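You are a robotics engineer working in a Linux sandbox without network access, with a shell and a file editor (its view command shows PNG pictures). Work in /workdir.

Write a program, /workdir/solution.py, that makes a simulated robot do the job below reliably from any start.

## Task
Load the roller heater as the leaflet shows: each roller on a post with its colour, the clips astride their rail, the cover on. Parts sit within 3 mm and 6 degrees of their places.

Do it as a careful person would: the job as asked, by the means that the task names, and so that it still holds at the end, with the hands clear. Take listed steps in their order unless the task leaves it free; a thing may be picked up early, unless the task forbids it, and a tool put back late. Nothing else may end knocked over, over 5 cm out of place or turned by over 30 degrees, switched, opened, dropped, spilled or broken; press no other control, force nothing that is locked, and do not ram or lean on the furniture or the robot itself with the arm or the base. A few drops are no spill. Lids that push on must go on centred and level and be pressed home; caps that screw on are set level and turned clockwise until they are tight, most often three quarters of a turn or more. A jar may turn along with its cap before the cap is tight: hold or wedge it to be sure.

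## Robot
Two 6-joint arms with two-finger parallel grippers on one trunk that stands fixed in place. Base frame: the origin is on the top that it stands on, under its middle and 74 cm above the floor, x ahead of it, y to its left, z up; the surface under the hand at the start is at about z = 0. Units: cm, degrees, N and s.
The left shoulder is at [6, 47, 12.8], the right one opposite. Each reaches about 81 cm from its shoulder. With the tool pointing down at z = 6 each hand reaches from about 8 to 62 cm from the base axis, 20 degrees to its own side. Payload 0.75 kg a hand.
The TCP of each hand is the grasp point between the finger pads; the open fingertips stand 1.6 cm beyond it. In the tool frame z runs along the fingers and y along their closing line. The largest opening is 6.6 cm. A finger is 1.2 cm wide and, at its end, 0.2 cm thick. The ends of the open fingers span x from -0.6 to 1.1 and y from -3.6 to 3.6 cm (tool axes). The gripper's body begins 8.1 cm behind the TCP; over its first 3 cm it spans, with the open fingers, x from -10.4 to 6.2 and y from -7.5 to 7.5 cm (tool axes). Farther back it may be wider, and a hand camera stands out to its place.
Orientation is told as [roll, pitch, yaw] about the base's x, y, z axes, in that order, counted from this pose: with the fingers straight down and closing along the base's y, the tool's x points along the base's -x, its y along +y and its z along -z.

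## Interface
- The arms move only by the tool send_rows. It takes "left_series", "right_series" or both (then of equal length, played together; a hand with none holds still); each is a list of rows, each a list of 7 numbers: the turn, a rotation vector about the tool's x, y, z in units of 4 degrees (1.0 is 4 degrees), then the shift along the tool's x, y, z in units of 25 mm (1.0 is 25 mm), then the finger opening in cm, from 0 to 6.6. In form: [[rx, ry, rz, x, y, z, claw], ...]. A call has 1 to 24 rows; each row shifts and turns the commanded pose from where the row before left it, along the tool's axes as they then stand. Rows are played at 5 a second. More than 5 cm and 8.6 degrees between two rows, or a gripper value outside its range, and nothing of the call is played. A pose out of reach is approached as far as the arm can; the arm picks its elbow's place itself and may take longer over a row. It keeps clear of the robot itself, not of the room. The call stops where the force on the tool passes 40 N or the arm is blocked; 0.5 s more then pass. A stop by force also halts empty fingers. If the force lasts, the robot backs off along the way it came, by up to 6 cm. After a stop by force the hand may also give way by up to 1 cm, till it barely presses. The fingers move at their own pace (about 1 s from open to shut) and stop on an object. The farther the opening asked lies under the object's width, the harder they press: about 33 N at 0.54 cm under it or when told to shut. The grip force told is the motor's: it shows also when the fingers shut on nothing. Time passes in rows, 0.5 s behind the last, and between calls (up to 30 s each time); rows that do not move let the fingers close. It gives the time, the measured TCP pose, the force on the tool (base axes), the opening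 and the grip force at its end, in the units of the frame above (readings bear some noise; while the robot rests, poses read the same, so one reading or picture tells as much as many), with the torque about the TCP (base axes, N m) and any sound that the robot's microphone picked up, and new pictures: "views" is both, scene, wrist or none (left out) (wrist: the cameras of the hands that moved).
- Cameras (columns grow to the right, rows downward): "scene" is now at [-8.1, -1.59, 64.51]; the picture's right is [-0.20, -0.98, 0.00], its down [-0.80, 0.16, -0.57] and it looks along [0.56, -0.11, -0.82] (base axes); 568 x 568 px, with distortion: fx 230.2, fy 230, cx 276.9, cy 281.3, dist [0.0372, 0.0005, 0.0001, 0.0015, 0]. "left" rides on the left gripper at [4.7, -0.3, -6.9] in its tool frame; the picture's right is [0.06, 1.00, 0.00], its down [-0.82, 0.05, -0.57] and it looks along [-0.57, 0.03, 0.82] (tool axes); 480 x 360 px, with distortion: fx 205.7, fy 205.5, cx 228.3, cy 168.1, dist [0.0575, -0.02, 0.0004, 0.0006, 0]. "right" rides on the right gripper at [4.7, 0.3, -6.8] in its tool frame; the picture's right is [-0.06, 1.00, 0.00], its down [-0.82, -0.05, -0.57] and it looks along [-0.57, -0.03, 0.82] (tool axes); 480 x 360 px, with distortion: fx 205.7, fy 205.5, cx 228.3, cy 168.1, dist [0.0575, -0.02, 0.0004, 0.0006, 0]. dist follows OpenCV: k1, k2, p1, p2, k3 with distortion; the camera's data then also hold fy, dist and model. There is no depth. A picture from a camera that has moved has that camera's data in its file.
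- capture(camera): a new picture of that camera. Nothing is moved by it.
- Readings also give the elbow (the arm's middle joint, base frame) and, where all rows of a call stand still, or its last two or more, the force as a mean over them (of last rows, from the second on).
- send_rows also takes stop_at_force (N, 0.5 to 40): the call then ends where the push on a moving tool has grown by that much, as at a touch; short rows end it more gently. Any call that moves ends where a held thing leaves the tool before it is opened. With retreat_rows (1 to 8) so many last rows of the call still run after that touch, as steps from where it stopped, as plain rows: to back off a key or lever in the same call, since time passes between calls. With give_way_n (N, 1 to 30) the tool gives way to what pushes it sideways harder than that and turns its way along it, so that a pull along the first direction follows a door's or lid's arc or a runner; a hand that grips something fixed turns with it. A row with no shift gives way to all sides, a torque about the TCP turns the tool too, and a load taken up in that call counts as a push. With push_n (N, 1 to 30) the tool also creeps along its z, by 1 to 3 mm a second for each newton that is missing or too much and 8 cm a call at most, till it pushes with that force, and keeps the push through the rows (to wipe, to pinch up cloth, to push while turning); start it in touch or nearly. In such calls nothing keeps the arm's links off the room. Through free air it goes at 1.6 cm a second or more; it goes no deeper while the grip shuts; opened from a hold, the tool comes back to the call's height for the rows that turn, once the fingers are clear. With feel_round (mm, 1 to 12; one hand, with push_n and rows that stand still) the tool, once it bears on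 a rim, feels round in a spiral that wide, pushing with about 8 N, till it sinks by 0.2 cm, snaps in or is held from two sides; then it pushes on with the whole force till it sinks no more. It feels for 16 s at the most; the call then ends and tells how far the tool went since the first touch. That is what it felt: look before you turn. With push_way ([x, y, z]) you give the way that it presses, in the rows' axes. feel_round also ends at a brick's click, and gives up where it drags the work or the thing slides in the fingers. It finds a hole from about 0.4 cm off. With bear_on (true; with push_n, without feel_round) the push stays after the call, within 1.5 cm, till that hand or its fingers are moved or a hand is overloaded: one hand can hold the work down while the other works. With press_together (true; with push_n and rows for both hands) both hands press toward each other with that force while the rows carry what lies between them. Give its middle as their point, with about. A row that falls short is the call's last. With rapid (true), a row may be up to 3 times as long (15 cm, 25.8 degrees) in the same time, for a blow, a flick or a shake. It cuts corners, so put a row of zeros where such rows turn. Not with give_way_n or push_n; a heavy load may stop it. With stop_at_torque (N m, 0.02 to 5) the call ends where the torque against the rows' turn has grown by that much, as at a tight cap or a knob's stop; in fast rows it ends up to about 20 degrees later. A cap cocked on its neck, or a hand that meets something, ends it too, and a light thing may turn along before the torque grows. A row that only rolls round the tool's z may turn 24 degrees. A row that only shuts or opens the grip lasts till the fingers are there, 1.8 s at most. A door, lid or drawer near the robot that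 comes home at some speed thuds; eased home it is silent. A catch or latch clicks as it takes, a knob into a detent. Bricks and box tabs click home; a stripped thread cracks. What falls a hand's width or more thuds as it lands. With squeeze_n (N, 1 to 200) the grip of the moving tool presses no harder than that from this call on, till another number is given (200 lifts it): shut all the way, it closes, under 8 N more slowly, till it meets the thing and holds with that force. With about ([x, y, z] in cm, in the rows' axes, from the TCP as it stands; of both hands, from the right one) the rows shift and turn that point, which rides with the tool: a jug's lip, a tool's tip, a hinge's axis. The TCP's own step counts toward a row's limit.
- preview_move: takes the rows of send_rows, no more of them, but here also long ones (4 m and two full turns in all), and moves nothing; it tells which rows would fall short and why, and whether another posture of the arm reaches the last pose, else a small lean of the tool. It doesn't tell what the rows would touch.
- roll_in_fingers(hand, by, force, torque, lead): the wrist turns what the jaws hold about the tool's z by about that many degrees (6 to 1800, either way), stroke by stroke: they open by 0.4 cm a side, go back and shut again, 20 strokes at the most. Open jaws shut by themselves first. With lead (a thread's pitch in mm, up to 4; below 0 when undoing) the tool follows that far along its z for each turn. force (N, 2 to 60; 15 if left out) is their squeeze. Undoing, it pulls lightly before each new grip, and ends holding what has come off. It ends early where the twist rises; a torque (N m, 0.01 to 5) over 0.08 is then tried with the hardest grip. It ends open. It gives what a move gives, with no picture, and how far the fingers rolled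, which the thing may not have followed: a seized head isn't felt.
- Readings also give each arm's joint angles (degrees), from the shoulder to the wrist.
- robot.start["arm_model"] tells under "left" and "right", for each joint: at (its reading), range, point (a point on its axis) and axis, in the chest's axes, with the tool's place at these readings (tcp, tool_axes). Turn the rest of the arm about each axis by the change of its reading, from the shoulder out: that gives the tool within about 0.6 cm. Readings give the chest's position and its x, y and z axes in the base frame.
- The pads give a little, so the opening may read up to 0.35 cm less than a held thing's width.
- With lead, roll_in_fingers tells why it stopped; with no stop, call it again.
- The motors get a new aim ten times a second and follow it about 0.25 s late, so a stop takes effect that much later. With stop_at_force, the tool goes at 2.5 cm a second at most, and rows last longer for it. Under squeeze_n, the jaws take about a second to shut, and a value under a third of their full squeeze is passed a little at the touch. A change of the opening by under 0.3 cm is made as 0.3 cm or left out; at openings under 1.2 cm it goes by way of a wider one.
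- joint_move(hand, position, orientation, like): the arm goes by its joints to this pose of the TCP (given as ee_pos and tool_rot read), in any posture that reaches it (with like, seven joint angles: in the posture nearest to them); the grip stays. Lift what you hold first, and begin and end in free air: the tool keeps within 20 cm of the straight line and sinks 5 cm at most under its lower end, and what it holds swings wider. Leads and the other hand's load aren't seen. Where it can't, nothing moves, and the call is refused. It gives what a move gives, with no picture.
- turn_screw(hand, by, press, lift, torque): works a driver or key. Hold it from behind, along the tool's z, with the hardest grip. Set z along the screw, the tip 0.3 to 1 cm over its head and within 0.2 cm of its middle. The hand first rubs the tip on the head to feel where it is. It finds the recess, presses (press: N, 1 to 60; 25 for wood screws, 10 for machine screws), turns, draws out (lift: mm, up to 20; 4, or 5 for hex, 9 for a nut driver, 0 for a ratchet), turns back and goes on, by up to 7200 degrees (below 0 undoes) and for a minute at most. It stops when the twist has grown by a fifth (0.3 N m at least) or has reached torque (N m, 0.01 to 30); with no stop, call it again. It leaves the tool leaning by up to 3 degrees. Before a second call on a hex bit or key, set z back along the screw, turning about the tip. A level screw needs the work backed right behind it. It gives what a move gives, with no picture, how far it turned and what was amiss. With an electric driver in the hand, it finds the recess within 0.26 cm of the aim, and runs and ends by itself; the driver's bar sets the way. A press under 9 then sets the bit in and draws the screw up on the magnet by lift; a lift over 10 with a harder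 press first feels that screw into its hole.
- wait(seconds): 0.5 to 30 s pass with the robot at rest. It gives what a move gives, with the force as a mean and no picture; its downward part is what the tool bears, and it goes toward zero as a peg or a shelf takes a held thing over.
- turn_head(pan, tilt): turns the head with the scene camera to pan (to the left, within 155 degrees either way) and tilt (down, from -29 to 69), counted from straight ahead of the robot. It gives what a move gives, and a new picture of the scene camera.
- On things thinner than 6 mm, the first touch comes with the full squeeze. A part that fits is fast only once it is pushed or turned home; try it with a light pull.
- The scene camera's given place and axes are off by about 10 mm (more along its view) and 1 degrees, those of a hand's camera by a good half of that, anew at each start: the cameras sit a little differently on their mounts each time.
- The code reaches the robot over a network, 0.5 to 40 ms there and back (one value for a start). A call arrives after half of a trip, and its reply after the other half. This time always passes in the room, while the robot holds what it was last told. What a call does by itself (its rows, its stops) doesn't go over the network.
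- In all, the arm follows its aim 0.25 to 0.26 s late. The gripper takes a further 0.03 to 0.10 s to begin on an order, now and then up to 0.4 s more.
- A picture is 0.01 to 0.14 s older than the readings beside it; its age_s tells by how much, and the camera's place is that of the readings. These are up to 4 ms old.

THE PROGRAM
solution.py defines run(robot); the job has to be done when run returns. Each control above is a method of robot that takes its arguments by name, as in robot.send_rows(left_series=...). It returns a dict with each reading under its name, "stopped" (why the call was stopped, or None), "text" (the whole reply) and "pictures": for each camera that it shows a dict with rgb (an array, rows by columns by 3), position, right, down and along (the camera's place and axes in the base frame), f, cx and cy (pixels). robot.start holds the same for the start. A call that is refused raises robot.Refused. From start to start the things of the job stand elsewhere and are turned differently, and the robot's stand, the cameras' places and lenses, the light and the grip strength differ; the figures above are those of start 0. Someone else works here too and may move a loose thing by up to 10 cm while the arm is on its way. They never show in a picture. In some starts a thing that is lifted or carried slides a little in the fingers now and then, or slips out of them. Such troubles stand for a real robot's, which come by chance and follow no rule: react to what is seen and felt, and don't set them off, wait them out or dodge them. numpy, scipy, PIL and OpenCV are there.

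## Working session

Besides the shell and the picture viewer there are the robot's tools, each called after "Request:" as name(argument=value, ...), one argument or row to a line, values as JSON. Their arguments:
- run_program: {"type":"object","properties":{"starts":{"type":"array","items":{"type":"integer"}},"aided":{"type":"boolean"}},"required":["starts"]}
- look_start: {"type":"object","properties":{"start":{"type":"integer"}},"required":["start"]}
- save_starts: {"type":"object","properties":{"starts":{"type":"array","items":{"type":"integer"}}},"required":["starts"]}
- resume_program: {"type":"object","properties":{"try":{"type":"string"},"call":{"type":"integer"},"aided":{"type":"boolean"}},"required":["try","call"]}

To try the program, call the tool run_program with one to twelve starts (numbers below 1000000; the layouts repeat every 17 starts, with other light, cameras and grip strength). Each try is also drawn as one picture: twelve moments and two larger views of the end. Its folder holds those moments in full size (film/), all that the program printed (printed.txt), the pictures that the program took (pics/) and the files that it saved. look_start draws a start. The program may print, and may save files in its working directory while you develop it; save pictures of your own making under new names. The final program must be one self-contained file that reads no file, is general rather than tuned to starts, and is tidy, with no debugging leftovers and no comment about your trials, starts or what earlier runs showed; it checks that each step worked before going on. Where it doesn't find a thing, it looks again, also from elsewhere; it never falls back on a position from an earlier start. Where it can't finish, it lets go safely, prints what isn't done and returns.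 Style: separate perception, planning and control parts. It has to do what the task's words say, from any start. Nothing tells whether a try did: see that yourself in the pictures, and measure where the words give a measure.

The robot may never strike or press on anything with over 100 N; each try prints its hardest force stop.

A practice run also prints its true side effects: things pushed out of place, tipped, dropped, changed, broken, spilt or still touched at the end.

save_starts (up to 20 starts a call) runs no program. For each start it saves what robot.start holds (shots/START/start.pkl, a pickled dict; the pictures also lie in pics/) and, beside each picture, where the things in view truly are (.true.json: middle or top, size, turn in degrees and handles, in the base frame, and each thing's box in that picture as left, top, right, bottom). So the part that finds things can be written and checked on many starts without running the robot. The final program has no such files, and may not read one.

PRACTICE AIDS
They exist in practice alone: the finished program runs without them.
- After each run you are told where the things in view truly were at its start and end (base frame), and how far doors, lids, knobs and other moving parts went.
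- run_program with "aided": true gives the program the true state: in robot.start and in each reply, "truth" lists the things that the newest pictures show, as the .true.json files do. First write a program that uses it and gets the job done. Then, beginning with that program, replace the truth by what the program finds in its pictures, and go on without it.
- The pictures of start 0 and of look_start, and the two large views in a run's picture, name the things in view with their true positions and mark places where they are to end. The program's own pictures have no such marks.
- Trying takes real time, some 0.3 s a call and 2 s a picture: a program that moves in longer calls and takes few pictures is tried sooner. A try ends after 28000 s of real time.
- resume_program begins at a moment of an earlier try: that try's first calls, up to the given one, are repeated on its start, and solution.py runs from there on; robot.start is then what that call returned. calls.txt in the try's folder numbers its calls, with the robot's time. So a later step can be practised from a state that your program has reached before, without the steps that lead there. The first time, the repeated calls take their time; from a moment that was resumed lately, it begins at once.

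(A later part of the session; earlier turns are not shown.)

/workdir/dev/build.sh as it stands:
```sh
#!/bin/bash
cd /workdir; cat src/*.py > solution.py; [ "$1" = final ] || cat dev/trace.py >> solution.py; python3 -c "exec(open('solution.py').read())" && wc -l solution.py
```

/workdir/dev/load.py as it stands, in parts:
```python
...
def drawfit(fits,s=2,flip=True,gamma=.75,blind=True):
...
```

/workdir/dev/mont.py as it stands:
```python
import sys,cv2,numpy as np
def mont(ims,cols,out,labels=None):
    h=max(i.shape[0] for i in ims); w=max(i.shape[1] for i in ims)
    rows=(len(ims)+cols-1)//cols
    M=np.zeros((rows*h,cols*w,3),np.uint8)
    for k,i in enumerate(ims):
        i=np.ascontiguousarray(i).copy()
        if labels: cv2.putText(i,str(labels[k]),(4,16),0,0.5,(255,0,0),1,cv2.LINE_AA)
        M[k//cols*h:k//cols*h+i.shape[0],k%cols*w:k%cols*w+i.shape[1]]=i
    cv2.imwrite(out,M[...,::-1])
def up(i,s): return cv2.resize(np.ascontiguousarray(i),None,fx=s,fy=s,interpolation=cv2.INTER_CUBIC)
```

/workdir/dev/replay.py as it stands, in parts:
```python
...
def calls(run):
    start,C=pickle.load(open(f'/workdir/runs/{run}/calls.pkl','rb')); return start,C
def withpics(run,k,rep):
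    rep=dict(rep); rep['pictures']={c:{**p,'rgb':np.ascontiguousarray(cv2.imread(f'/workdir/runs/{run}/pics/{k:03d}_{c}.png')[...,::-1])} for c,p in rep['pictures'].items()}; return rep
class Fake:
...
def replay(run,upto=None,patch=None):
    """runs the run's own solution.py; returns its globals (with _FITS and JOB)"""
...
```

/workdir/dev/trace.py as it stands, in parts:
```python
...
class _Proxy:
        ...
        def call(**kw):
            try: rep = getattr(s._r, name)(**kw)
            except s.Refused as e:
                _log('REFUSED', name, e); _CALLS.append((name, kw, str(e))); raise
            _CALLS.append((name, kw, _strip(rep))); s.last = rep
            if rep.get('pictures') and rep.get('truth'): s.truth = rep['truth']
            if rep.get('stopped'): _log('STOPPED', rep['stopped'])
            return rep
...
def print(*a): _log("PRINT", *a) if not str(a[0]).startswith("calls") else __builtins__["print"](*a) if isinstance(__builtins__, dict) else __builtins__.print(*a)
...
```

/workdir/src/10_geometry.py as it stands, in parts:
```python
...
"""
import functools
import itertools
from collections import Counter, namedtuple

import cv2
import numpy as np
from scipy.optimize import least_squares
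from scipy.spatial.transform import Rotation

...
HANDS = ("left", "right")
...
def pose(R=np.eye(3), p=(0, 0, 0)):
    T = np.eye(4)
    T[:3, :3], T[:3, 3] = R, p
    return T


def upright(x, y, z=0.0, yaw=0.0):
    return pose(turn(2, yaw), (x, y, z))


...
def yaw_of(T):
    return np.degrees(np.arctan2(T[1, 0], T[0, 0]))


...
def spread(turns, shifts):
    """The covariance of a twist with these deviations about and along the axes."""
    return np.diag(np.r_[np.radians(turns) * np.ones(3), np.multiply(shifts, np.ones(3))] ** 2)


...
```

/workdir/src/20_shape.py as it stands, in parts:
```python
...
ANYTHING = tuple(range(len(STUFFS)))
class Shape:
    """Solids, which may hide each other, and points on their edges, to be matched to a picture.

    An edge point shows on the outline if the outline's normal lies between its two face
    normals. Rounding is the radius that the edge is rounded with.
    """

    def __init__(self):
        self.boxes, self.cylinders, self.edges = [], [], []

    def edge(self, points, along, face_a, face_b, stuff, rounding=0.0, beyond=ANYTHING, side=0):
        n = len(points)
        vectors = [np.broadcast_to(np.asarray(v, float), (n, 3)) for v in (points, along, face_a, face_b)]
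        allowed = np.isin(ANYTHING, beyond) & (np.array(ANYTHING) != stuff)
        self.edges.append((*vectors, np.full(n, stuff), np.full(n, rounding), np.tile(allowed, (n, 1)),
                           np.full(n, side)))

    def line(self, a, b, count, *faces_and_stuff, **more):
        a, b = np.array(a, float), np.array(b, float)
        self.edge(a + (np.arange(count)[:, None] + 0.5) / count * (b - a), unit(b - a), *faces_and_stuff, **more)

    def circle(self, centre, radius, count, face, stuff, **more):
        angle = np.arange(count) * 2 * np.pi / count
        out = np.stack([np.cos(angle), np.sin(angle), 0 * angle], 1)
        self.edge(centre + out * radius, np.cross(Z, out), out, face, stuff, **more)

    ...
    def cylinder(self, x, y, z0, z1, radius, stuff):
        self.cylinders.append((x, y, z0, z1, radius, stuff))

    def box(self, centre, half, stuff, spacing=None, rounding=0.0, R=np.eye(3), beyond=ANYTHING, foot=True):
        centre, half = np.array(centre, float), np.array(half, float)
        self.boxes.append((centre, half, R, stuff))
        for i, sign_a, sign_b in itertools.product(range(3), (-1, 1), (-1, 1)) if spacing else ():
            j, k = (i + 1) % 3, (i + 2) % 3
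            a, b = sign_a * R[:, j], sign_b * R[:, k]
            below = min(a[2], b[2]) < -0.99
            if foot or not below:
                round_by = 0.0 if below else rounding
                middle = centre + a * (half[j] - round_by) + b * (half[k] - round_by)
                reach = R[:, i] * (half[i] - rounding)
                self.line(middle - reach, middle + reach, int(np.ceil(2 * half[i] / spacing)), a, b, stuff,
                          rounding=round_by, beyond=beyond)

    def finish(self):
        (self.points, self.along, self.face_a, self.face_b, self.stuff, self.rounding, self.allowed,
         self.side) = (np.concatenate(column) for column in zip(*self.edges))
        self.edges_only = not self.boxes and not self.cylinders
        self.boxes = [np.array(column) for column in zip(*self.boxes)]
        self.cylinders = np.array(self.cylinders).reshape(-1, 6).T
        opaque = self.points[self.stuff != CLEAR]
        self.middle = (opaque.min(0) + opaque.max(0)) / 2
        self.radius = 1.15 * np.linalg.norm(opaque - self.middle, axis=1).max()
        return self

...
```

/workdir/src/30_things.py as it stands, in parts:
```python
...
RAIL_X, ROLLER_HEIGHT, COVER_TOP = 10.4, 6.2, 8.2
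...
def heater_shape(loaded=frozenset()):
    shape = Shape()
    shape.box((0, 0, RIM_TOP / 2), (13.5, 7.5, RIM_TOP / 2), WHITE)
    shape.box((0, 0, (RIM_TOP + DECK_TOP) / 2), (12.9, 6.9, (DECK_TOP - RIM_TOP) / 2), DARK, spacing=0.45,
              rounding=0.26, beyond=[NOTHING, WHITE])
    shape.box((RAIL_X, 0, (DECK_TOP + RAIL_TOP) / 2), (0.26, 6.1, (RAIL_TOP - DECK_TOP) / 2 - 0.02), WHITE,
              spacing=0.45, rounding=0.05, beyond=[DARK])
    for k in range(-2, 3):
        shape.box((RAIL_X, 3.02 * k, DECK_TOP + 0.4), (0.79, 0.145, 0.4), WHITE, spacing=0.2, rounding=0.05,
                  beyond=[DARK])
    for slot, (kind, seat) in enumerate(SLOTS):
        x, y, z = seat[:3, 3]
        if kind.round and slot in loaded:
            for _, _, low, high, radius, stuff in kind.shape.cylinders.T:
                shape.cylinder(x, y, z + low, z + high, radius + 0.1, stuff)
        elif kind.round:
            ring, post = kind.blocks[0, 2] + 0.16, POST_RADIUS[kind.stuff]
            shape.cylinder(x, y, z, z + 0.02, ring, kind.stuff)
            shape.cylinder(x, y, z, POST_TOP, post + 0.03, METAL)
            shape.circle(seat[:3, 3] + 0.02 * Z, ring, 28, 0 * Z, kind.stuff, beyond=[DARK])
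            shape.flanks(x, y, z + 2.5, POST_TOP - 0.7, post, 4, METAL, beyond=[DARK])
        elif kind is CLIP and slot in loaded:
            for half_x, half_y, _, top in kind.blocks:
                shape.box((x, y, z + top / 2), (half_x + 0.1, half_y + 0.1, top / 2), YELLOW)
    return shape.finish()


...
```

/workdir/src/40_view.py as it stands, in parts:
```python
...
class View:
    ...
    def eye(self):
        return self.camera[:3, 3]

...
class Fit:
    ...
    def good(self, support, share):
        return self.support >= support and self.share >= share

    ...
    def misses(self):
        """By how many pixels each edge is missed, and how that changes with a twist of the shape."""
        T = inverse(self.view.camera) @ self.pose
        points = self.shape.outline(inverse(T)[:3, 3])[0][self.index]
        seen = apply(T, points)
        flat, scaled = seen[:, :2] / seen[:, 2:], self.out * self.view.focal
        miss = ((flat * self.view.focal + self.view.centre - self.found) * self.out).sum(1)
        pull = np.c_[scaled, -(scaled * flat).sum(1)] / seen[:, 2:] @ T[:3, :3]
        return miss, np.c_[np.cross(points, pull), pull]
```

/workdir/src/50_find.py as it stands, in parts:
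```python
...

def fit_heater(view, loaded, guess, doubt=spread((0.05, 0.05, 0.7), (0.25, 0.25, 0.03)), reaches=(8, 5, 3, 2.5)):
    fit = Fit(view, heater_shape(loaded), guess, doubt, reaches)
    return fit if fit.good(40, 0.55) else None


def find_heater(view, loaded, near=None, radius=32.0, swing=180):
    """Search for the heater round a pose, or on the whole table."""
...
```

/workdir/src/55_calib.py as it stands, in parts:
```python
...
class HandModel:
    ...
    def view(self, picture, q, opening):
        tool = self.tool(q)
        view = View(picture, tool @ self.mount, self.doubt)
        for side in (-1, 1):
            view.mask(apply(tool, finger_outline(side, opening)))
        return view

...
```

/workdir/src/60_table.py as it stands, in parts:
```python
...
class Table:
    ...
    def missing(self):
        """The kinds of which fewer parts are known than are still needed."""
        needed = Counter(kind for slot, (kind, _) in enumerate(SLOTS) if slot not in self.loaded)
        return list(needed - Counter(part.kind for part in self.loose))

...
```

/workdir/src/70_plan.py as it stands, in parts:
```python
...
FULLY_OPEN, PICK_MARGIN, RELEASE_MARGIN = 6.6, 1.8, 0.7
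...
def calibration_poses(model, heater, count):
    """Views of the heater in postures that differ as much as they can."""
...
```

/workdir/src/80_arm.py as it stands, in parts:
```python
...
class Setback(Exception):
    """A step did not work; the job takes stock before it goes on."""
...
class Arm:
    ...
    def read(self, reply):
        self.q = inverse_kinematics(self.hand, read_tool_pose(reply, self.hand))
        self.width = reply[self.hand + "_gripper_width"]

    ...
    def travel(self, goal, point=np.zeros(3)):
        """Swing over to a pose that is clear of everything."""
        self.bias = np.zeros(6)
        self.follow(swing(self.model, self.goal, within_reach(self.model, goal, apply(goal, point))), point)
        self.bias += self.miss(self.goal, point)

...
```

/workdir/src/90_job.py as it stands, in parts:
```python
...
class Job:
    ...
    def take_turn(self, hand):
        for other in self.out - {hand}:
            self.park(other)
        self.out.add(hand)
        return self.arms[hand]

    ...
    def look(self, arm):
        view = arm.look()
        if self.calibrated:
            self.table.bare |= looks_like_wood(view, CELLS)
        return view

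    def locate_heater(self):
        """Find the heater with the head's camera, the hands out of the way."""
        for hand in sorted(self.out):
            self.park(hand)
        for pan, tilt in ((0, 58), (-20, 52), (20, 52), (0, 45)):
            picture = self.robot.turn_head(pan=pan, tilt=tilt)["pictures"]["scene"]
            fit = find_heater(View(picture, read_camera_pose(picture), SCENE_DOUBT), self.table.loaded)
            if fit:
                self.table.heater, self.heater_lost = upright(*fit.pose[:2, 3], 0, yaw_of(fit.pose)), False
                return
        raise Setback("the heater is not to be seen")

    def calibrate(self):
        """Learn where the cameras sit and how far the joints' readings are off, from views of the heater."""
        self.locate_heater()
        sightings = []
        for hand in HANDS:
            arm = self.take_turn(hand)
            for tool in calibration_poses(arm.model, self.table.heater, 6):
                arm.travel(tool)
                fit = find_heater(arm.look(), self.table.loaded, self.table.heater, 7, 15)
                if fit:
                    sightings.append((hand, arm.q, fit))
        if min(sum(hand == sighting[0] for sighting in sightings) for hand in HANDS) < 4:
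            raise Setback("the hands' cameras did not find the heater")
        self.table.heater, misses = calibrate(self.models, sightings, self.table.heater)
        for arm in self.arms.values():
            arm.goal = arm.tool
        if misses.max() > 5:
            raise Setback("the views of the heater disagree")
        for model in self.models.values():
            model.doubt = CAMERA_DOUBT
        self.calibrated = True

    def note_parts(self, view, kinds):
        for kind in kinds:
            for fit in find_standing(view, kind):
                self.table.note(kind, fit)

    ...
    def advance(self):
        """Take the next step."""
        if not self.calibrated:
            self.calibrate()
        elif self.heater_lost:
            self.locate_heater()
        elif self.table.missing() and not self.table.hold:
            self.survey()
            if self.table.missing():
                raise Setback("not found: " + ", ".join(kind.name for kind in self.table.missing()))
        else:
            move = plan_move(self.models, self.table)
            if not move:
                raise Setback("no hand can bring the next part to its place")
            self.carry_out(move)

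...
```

```bash
cd /workdir && cat > dev/show.py <<'E'
"""show.py run call [call...]: draw the fits made on these calls' pictures"""
import sys; sys.path.insert(0,'/workdir/dev')
import load, replay
from load import mont,np
run=sys.argv[1]; ks=list(map(int,sys.argv[2:])); G=replay.replay(run,max(ks)); load.Fit=G['Fit']; ims=[];lab=[]
for k in ks:
    fs=[f for c,w,f in G['_FITS'] if c==k]
    if fs: 
        b=fs[0].view.blind.copy(); ims.append(load.drawfit(fs,2 if len(ks)<5 else 1.33))
    elif k in G['_VIEWS']: ims.append(load.drawfit(G['_VIEWS'][k][0],2 if len(ks)<5 else 1.33))
    else: continue
    lab.append(k)
mont(ims,2 if len(ks)<5 else 3,'/workdir/tmp/a.png',lab)
E
grep -v " go " runs/011_start7/trace.txt | sed -n '/PLAN/,$p' | grep -E "heater|PLAN|fit|SETB" | cut -c1-150 | tail -48; sed -n '/^ 35[0-9]/p' runs/011_start7/trace.txt | cut -c1-150;  python3 dev/show.py 011_start7 371 377
```

```text
 246     fit heater 160/172 s0.00 at [27.29 0.29 0.02] yaw -83.9 tilt 0.1 d [0.0 -0.1 0.0][-0.03 0.07 0.02] sd [0.02 0.02 0.03]
 253     fit medium pink roller 78/89 s0.82 at [23.13 2.92 10.36] yaw -134.3 tilt 0.4 d [-0.3 -0.1 -0.0][0.02 -0.04 -0.01] sd [0.02 0.02 0.03]
 253     fit heater 128/141 s0.00 at [27.27 0.28 0.02] yaw -83.9 tilt 0.0 d [0.0 0.0 -0.0][0.00 -0.02 0.02] sd [0.02 0.02 0.03]
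 263     fit medium pink roller 78/88 s0.88 at [23.10 2.78 4.97] yaw -133.9 tilt 1.0 d [0.2 -0.8 0.0][0.07 0.03 0.01] sd [0.02 0.02 0.03]
 263     fit heater 67/80 s0.00 at [27.31 0.29 0.02] yaw -83.8 tilt 0.0 d [-0.0 0.0 0.1][0.00 0.04 0.02] sd [0.01 0.03 0.03]
 266 PLAN ('left', 'medium pink roller', '[25.9 20.5 0.3]', 'grasp', 0, 'slot', 5, '[-6.8 -3.8 5.0]', 'cost 0.9')
 286     fit medium pink roller 73/87 s0.87 at [23.14 6.72 13.42] yaw -73.8 tilt 1.7 d [0.7 -1.8 0.0][0.13 0.08 0.17] sd [0.02 0.02 0.03]
 286     fit heater 127/135 s0.00 at [27.23 0.29 0.00] yaw -83.9 tilt 0.1 d [-0.1 -0.0 -0.2][-0.02 -0.08 0.00] sd [0.01 0.02 0.03]
 292     fit medium pink roller 72/87 s0.83 at [22.82 6.60 10.21] yaw -73.9 tilt 0.4 d [-0.1 -0.2 0.0][0.01 -0.01 0.01] sd [0.02 0.02 0.03]
 292     fit heater 118/133 s0.00 at [27.27 0.27 0.03] yaw -83.9 tilt 0.0 d [0.0 -0.0 0.0][0.03 0.04 0.03] sd [0.01 0.02 0.03]
 302     fit medium pink roller 69/86 s0.80 at [22.71 6.55 4.96] yaw -73.7 tilt 0.4 d [-0.4 -0.5 0.0][0.06 -0.06 -0.01] sd [0.02 0.02 0.03]
 302     fit heater 94/104 s0.00 at [27.29 0.26 0.01] yaw -83.8 tilt 0.1 d [0.0 -0.1 0.1][0.01 0.01 0.01] sd [0.01 0.02 0.02]
 305 PLAN ('left', 'medium pink roller', '[47.3 28.9 0.3]', 'grasp', 2, 'slot', 4, '[-10.6 -3.8 5.0]', 'cost 1.2')
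 327     fit medium pink roller 81/91 s0.86 at [22.49 10.46 13.45] yaw -63.5 tilt 0.4 d [-0.5 -0.7 0.0][0.11 -0.02 0.21] sd [0.02 0.01 0.02]
 327     fit heater 133/139 s0.00 at [27.25 0.21 0.05] yaw -84.0 tilt 0.1 d [0.0 -0.1 -0.1][0.05 -0.04 0.05] sd [0.02 0.02 0.07]
 333     fit medium pink roller 74/91 s0.82 at [22.32 10.39 10.21] yaw -64.0 tilt 0.3 d [0.1 0.1 -0.0][-0.01 0.01 -0.00] sd [0.02 0.02 0.02]
 333     fit heater 122/139 s0.00 at [27.32 0.25 0.07] yaw -83.8 tilt 0.1 d [0.1 -0.1 0.2][-0.03 0.07 0.07] sd [0.02 0.02 0.05]
 343     fit medium pink roller 79/91 s0.86 at [22.42 10.28 5.01] yaw -64.0 tilt 0.7 d [-0.0 -0.3 -0.0][0.01 -0.01 0.02] sd [0.02 0.01 0.02]
 343     fit heater 90/94 s0.00 at [27.33 0.26 -0.02] yaw -83.8 tilt 0.2 d [0.1 0.2 -0.0][-0.01 0.02 -0.02] sd [0.02 0.03 0.04]
 345 PLAN ('left', 'small green roller', '[41.3 35.7 0.0]', 'grasp', 1, 'slot', 7, '[0.5 -3.8 5.0]', 'cost 1.1')
 366     fit small green roller 78/87 s0.95 at [23.61 -0.76 13.48] yaw -83.7 tilt 0.8 d [-0.6 -1.3 -0.0][0.06 -0.02 0.28] sd [0.02 0.01 0.03]
 366     fit heater 49/56 s0.00 at [27.24 0.27 -0.06] yaw -83.9 tilt 0.0 d [-0.0 0.0 -0.1][-0.02 -0.10 -0.06] sd [0.05 0.02 0.05]
 371     fit small green roller 78/87 s0.91 at [23.49 -0.52 10.18] yaw -83.9 tilt 0.3 d [0.1 -0.0 0.0][0.00 0.01 0.00] sd [0.02 0.01 0.03]
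 371     fit heater NONE
 371     find heater NONE
 371 SETBACK the heater is not where it was
 371 PRINT the heater is not where it was
 375     find heater 319/356 s0.00 at [29.30 1.31 0.39] yaw -82.7 tilt 0.6 d  sd [0.04 0.09 0.12]
 375 PLAN ('left', 'small green roller', '[0.8 -0.0 5.5]', 'grasp', 1, 'slot', 7, '[0.5 -3.8 5.0]', 'cost 1.1')
 377     fit small green roller 65/86 s0.87 at [25.61 0.40 13.07] yaw -82.7 tilt 0.8 d [0.3 0.1 0.0][-0.02 0.03 0.00] sd [0.02 0.02 0.04]
 377     fit heater NONE
 377     find heater NONE
 377 SETBACK the heater is not where it was
 377 PRINT the heater is not where it was
 379     find heater 318/356 s0.00 at [29.30 1.31 0.39] yaw -82.7 tilt 0.6 d  sd [0.04 0.09 0.12]
 379 PLAN ('left', 'small green roller', '[0.8 0.0 5.5]', 'grasp', 1, 'slot', 7, '[0.5 -3.8 5.0]', 'cost 1.1')
 381     fit small green roller 68/86 s0.87 at [25.66 0.37 13.23] yaw -82.7 tilt 0.8 d [0.0 -0.0 -0.0][0.00 0.00 0.00] sd [0.02 0.02 0.04]
 381     fit heater NONE
 381     find heater NONE
 381 SETBACK the heater is not where it was
 381 PRINT the heater is not where it was
 383     find heater 319/356 s0.00 at [29.31 1.31 0.38] yaw -82.7 tilt 0.6 d  sd [0.04 0.09 0.12]
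 383 PLAN ('left', 'small green roller', '[0.8 0.0 5.5]', 'grasp', 1, 'slot', 7, '[0.5 -3.8 5.0]', 'cost 1.1')
 385     fit small green roller 67/86 s0.86 at [25.41 0.43 13.20] yaw -82.6 tilt 0.9 d [0.0 0.0 -0.0][-0.01 -0.00 0.01] sd [0.02 0.02 0.04]
 385     fit heater NONE
 385     find heater NONE
 385 SETBACK the heater is not where it was
 385 PRINT the heater is not where it was
 350       go l [41.23 35.27 10.29] miss [-0.0 0.1 0.2] [-0.06 0.13 -0.07] bias [0.08 0.02 0.37] F [0 -1 6] w 3.98
 351       go l [41.12 35.35 9.55] miss [-0.0 0.2 0.2] [0.06 0.05 0.04] bias [0.04 0.11 0.29] F [1 -2 5] w 3.98
 352       go l [41.17 35.42 9.00] miss [0.0 0.2 0.2] [0.01 -0.02 -0.05] bias [0.08 0.14 0.33] F [2 -2 5] w 3.98
 353       go l [41.20 35.44 8.46] miss [-0.1 -0.1 -0.2] [-0.02 -0.04 -0.05] bias [0.08 0.13 0.29] F [1 -1 6] w 3.98
 354       go l [41.24 35.43 7.82] miss [-0.1 0.0 -0.2] [-0.07 -0.03 0.03] bias [0.07 0.10 0.23] F [2 -1 5] w 3.98
 355       go l [41.12 35.46 7.28] miss [-0.1 0.0 -0.1] [0.06 -0.06 0.12] bias [0.02 0.08 0.27] F [2 -0 5] w 3.98
 355     lowered, left -0.12 miss [0.06 -0.06]
 356     find small green roller 93/110 s0.88 at [41.08 35.42 0.40] yaw 0.0 tilt 0.0 d [-0.0 -0.0 0.0][-0.10 0.02 0.31] sd [0.03 0.01 0.05]
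 357       go l [41.05 35.51 6.81] miss [-0.0 0.2 0.1] [0.02 -0.09 -0.21] bias [0.06 0.04 0.39] F [2 0 6] w 3.98
 358       go l [41.07 35.46 6.25] miss [-0.1 0.1 0.2] [0.01 -0.04 -0.04] bias [0.08 -0.02 0.17] F [2 -0 6] w 3.98
 359       go l [41.05 35.44 5.66] miss [-0.1 0.0 0.1] [0.03 -0.02 -0.02] bias [0.08 -0.05 0.13] F [2 -0 6] w 3.98[ WARN:0@1.285] global loadsave.cpp:275 findDecoder imread_('/workdir/runs/011_start7/pics/003_scene.png'): can't open/read file: check file path/integrity
Traceback (most recent call last):
  File "/workdir/dev/show.py", line 13, in <module>
    mont(ims,2 if len(ks)<5 else 3,'/workdir/tmp/a.png',lab)
    ~~~~^^^^^^^^^^^^^^^^^^^^^^^^^^^^^^^^^^^^^^^^^^^^^^^^^^^^
  File "/workdir/dev/mont.py", line 3, in mont
    h=max(i.shape[0] for i in ims); w=max(i.shape[1] for i in ims)
ValueError: max() iterable argument is empty
```

View /workdir/tmp/a.png

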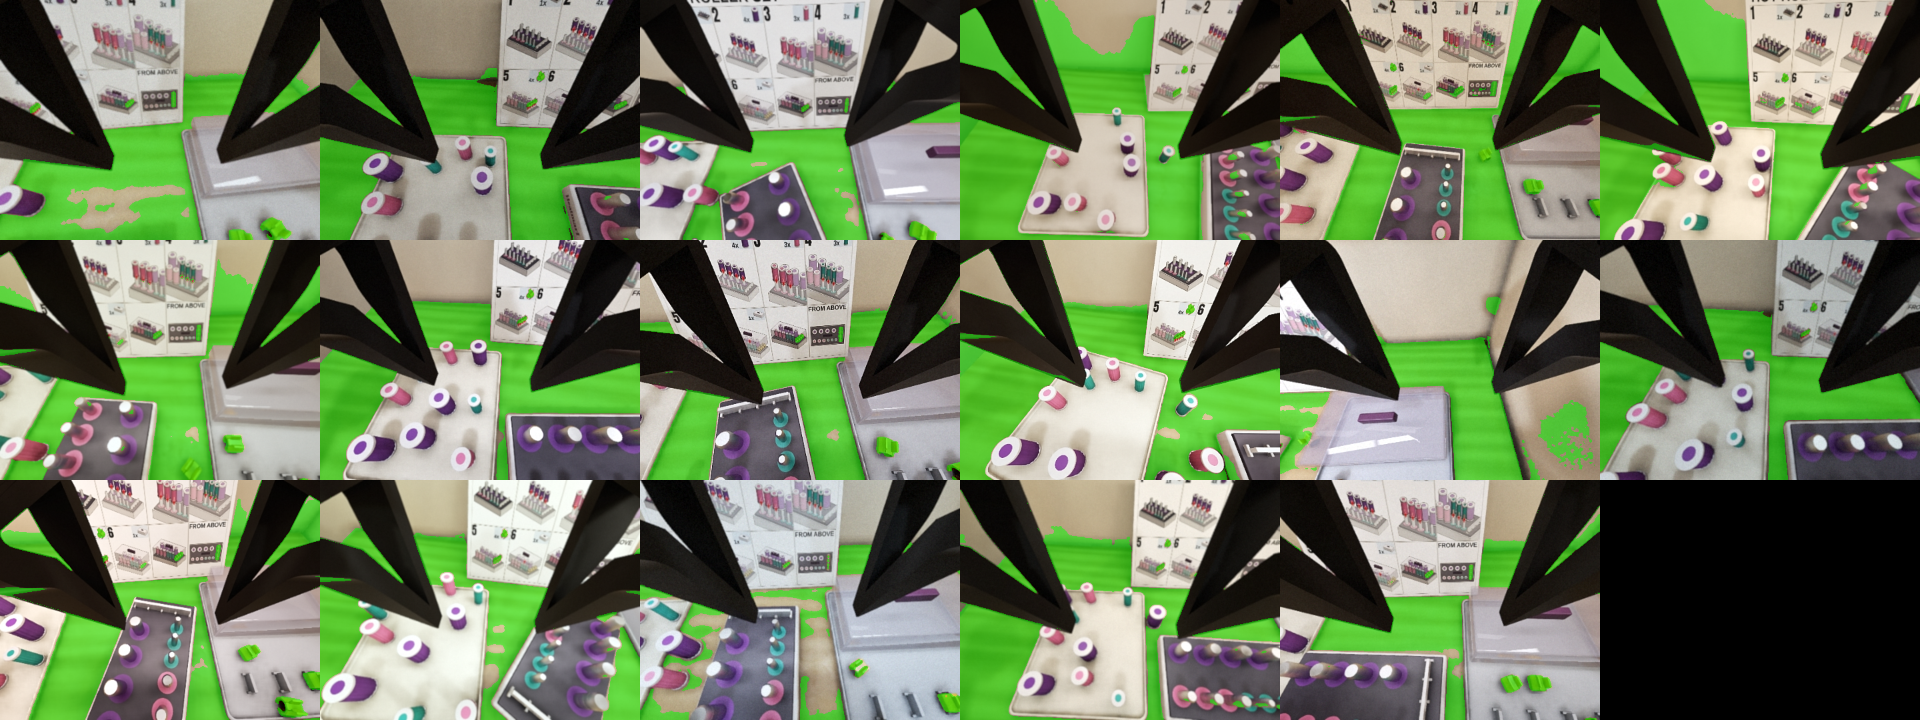

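```bash
cd /workdir && ls runs/011_start7/pics | grep png | head -12 | tr '\n' ' '; ls runs/011_start7/pics | grep -c png; ls runs/011_start7/pics | tail -3; head -8 runs/011_start7/calls.txt; python3 - <<'E'
import sys; sys.path.insert(0,'dev')
from replay import *
s,C=calls('011_start7'); P=[(k+1,list(r['pictures'])) for k,(n,kw,r) in enumerate(C) if r['pictures']]; print(len(P),P[:8],P[-2:])
E
```

```text
000_left.png 000_right.png 000_scene.png 004_scene.png 007_left.png 009_left.png 012_left.png 014_left.png 017_left.png 020_left.png 025_right.png 028_right.png 70
424_scene.png
426_left.json
426_left.png
1 3.6 s send_rows
2 7.9 s send_rows
3 9.0 s turn_head
4 14.4 s send_rows
5 15.1 s send_rows
6 18.9 s send_rows
7 19.6 s send_rows
8 21.7 s send_rows
67 [(3, ['scene']), (5, ['left']), (7, ['left']), (9, ['left']), (11, ['left']), (13, ['left']), (15, ['left']), (19, ['right'])] [(383, ['scene']), (385, ['left'])]
```

```bash
cd /workdir && python3 - <<'E'
p='dev/replay.py'; s=open(p).read()
s=s.replace('''def withpics(run,k,rep):
''','''import functools
@functools.lru_cache(None)
def numbers(run):
    have=sorted({int(os.path.basename(f).split('_')[0]) for f in glob.glob(f'/workdir/runs/{run}/pics/*.png')})
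    return dict(zip([0]+[k+1 for k,(n,kw,r) in enumerate(calls(run)[1]) if not isinstance(r,str) and r['pictures']],have))
def withpics(run,k,rep):
    k=numbers(run).get(k,0)
''')
open(p,'w').write(s)
E
python3 dev/show.py 011_start7 366 371 377 343
```

```text
(no output)
```

View /workdir/tmp/a.png

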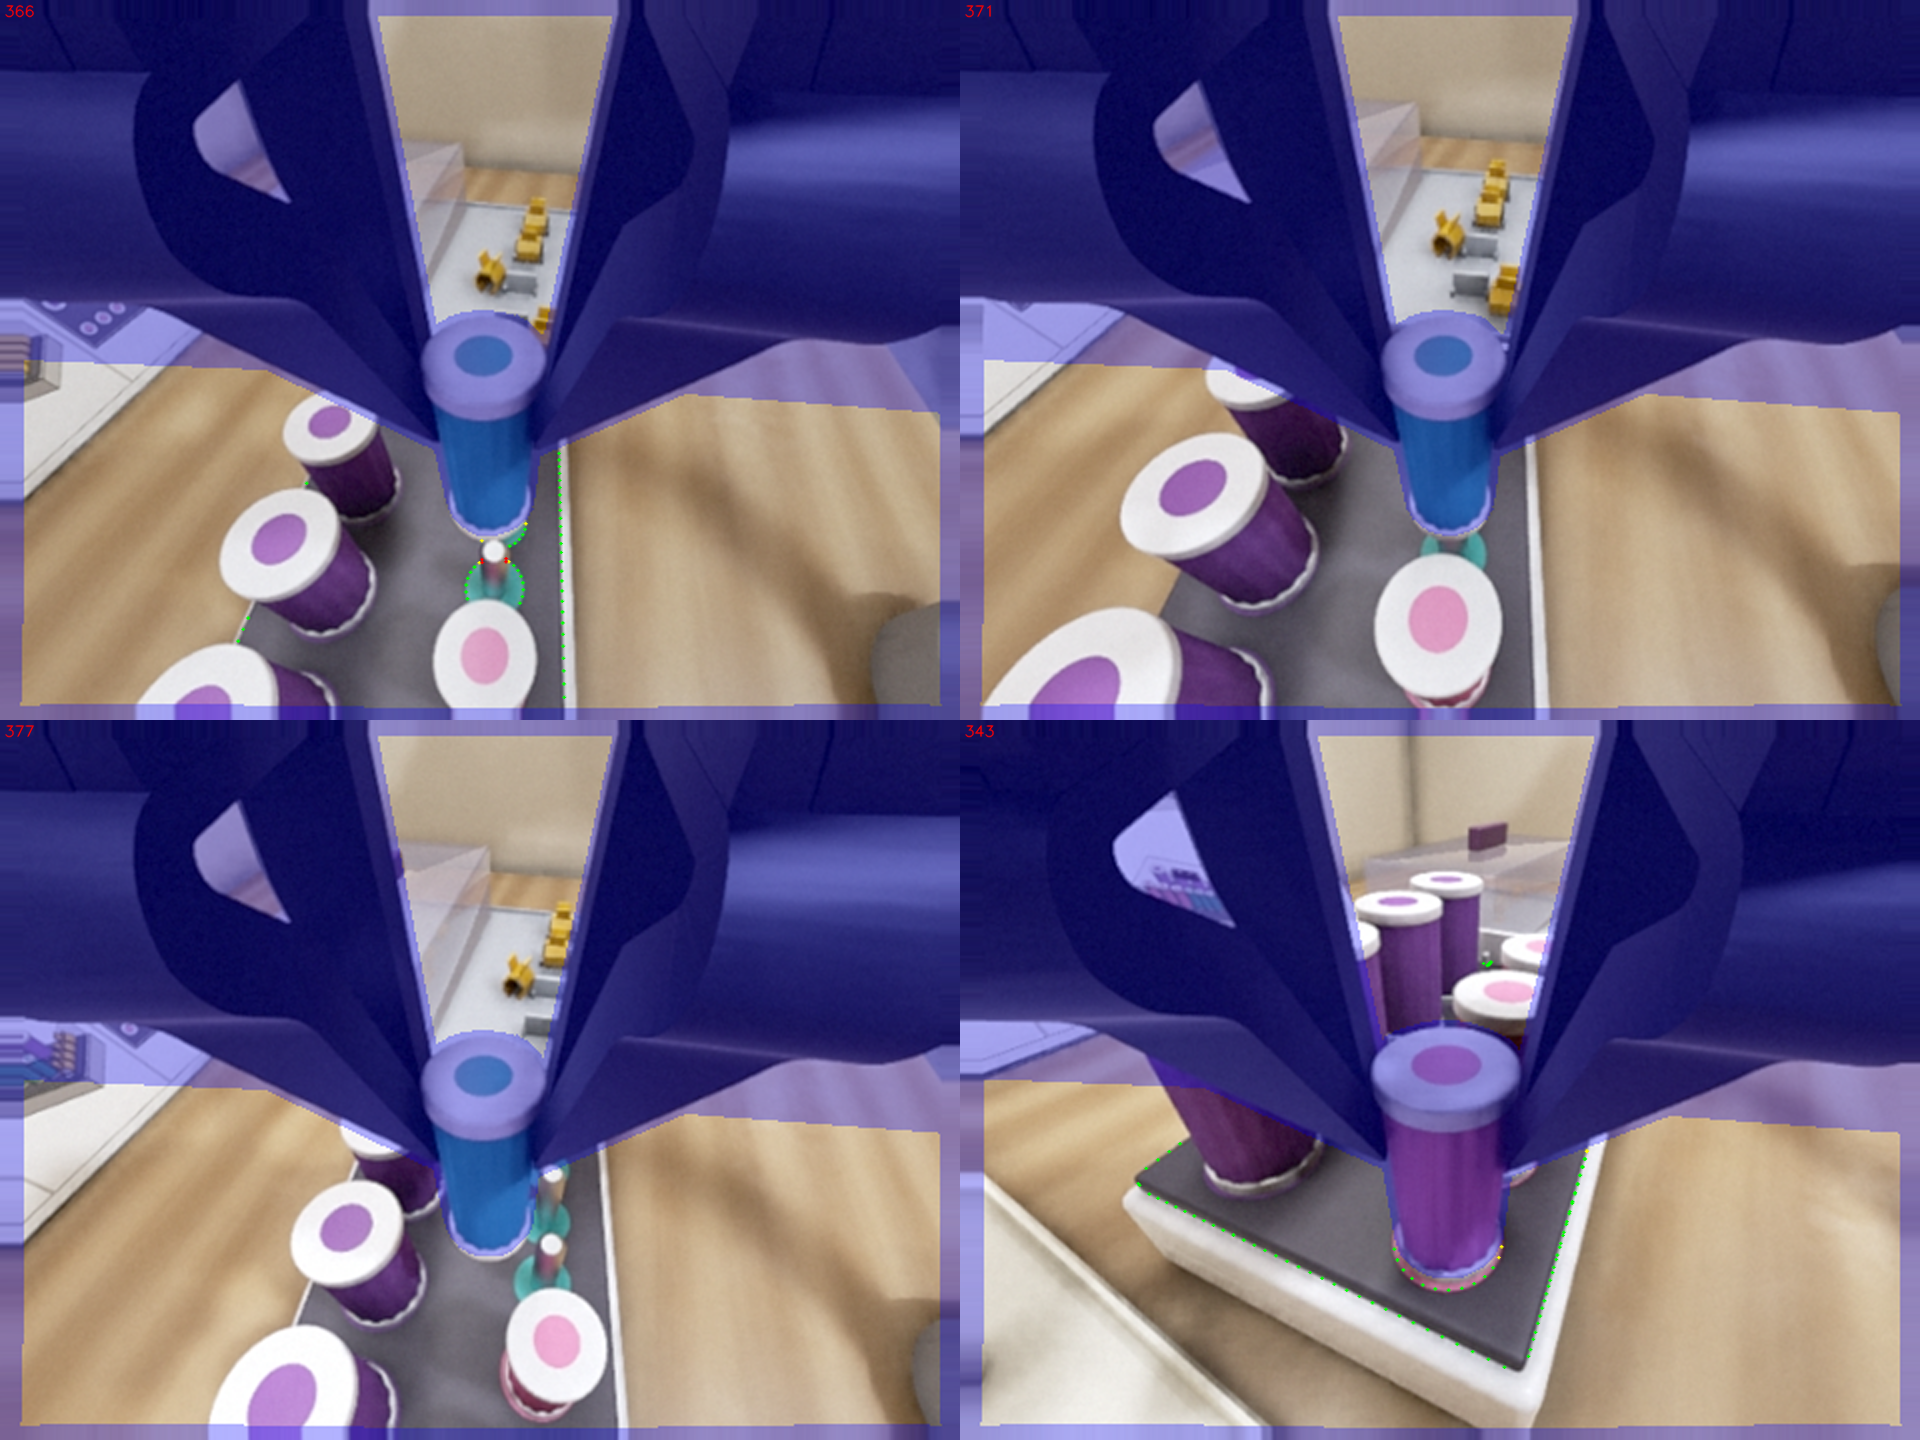

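```bash
cd /workdir && python3 - <<'E'
p='/workdir/src/20_shape.py'; s=open(p).read()
s=s.replace("rounding=0.0, beyond=ANYTHING, side=0):\n        n = len(points)","rounding=0.0, beyond=ANYTHING, side=0, slack=0.0):\n        n = len(points)")
s=s.replace("                           np.full(n, side)))","                           np.full(n, side), np.full(n, slack)))")
s=s.replace("         self.side) = (np.concatenate","         self.side, self.slack) = (np.concatenate")
s=s.replace("normals. Rounding is the radius that the edge is rounded with.","normals. Rounding is the radius that the edge is rounded with; slack is how far it may\n    lie off its place, for edges of loose parts.")
s=s.replace('''R=np.eye(3), beyond=ANYTHING, foot=True):''','''R=np.eye(3), **more):''')
s=s.replace('''            below = min(a[2], b[2]) < -0.99
            if foot or not below:
                round_by = 0.0 if below else rounding
                middle = centre + a * (half[j] - round_by) + b * (half[k] - round_by)
                reach = R[:, i] * (half[i] - rounding)
                self.line(middle - reach, middle + reach, int(np.ceil(2 * half[i] / spacing)), a, b, stuff,
                          rounding=round_by, beyond=beyond)
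''','''            round_by = 0.0 if min(a[2], b[2]) < -0.99 else rounding
            middle = centre + a * (half[j] - round_by) + b * (half[k] - round_by)
            reach = R[:, i] * (half[i] - rounding)
            self.line(middle - reach, middle + reach, int(np.ceil(2 * half[i] / spacing)), a, b, stuff,
                      rounding=round_by, **more)
''')
open(p,'w').write(s)
p='/workdir/src/30_things.py'; s=open(p).read()
s=s.replace('''                shape.cylinder(x, y, z + low, z + high, radius + 0.1, stuff)
''','''                shape.cylinder(x, y, z + low, z + high, radius + 0.1 * (low < ROLLER_HEIGHT), stuff)
            shape.circle((x, y, z + ROLLER_HEIGHT), radius, 12, 0 * Z, kind.stuff, slack=0.2)
''')
open(p,'w').write(s)
p='/workdir/src/40_view.py'; s=open(p).read()
s=s.replace('''        return miss, np.c_[np.cross(points, pull), pull]
''','''        leeway = np.hypot(1, self.shape.slack[self.index] * self.view.focal[0] / seen[:, 2])
        return miss / leeway, np.c_[np.cross(points, pull), pull] / leeway[:, None]
''')
open(p,'w').write(s)
p='/workdir/src/50_find.py'; s=open(p).read()
s=s.replace("doubt=spread((0.05, 0.05, 0.7), (0.25, 0.25, 0.03)), reaches=(8, 5, 3, 2.5)):","doubt=spread((0.05, 0.05, 0.3), (0.1, 0.1, 0.03)), reaches=(8, 5, 4, 3)):")
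s=s.replace("fit.good(40, 0.55)","fit.good(20, 0.6)")
open(p,'w').write(s)
p='/workdir/src/90_job.py'; s=open(p).read()
s=s.replace('''                self.table.heater, self.heater_lost = upright(*fit.pose[:2, 3], 0, yaw_of(fit.pose)), False
                return
        raise Setback("the heater is not to be seen")
''','''                self.table.heater = upright(*fit.pose[:2, 3], 0, yaw_of(fit.pose))
                return
        raise Setback("the heater is not to be seen")

    def regain_heater(self):
        """Find the heater with the head's camera, then closely with that of an empty hand."""
        self.locate_heater()
        hold = self.table.hold
        for hand in (hand for hand in HANDS if not hold or hand != hold.hand):
            for tool in calibration_poses(self.models[hand], self.table.heater, 3):
                fit = find_heater(self.look_from(hand, tool), self.table.loaded, self.table.heater, 5, 15)
                if fit:
                    self.table.heater, self.heater_lost = upright(*fit.pose[:2, 3], 0, yaw_of(fit.pose)), False
                    return
        raise Setback("the hands' cameras did not find the heater")
''')
s=s.replace('''    def locate_heater(self):''','''    def look_from(self, hand, tool):
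        arm = self.take_turn(hand)
        arm.opening = FULLY_OPEN
        arm.travel(tool)
        return self.look(arm)

    def locate_heater(self):''')
s=s.replace('''            arm = self.take_turn(hand)
            for tool in calibration_poses(arm.model, self.table.heater, 6):
                arm.travel(tool)
                fit = find_heater(arm.look(), self.table.loaded, self.table.heater, 7, 15)
                if fit:
                    sightings.append((hand, arm.q, fit))
''','''            for tool in calibration_poses(self.models[hand], self.table.heater, 6):
                fit = find_heater(self.look_from(hand, tool), self.table.loaded, self.table.heater, 7, 15)
                if fit:
                    sightings.append((hand, self.arms[hand].q, fit))
''')
s=s.replace('''                    arm = self.take_turn(hand)
                    arm.opening = FULLY_OPEN
                    arm.travel(tool)
                    self.note_parts(self.look(arm), self.table.missing())
''','''                    self.note_parts(self.look_from(hand, tool), self.table.missing())
''')
s=s.replace('''        elif self.heater_lost:
            self.locate_heater()''','''        elif self.heater_lost:
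            self.regain_heater()''')
open(p,'w').write(s)
E
dev/build.sh
```

```text
1485 solution.py
```

Request:
run_program(
  starts=[7],
  aided=true,
)

```text
start 7: the program ran to its end; ended at 787 s after 761 calls; force stops 0; side effects: roller clip is still touched; picture: runs/012_start7/film.png
truly, at the start (base frame, cm): roller heater middle [27.7, 0.2, 4.8], turned -84.0 degrees; large roller middle [48.0, 21.5, 3.7], turned -150.0 degrees; large roller middle [35.0, 27.0, 3.7], turned 174.0 degrees; large roller middle [28.7, 29.4, 3.7], turned -159.0 degrees; large roller middle [26.3, 36.5, 3.7], turned -90.0 degrees; medium roller middle [47.4, 29.0, 3.7], turned -157.0 degrees; medium roller middle [35.8, 37.0, 3.7], turned -90.0 degrees; medium roller middle [26.3, 21.0, 3.7], turned -90.0 degrees; small roller middle [41.5, 35.3, 3.7], turned -111.0 degrees; small roller middle [47.2, 37.6, 3.7], turned -49.0 degrees; small roller middle [35.1, 20.5, 3.7], turned 86.0 degrees; roller clip middle [23.7, -21.7, 2.5], turned 87.0 degrees; roller clip middle [29.9, -29.6, 2.5], turned 167.0 degrees; roller clip middle [26.8, -35.5, 2.5], turned -90.0 degrees; roller clip middle [26.8, -41.5, 2.5], turned -90.0 degrees; clear roller cover middle [43.4, -32.5, 5.7], turned -90.0 degrees
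truly, at the end (base frame, cm): roller heater middle [28.0, -11.3, 9.2], turned -83.0 degrees; large roller middle [30.7, -14.9, 14.3], turned 155.0 degrees; large roller middle [30.2, -10.0, 13.3], turned 179.0 degrees; large roller middle [29.6, -5.1, 12.3], turned -139.0 degrees; large roller middle [29.0, -0.3, 11.2], turned -110.0 degrees; medium roller middle [22.1, -1.2, 8.9], turned 127.0 degrees; medium roller middle [23.0, -8.6, 10.5], turned 160.0 degrees; medium roller middle [22.5, -4.9, 9.7], turned -109.0 degrees; small roller middle [23.4, -12.0, 11.3], turned -179.0 degrees; small roller middle [23.8, -15.0, 11.9], turned -120.0 degrees; small roller middle [24.1, -18.0, 12.6], turned 57.0 degrees; roller clip middle [23.7, -21.7, 2.5], turned 87.0 degrees; roller clip middle [23.1, -44.9, 23.8], turned 90.0 degrees; roller clip middle [27.1, -21.4, 13.1], turned -84.0 degrees; roller clip middle [24.3, -21.9, 12.2], turned -84.0 degrees; clear roller cover middle [43.4, -32.5, 5.7], turned -90.0 degrees
calls 761 | 440 SETBACK the small green roller is not in the hand as it should be | 461 SETBACK the heater is not where it was | 529 SETBACK the small green roller does not go home | 746 SETBACK the heater is not where it was | 753 SETBACK the heater is not to be seen | 757 SETBACK the heater is not to be seen | 761 SETBACK the heater is not to be seen
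```

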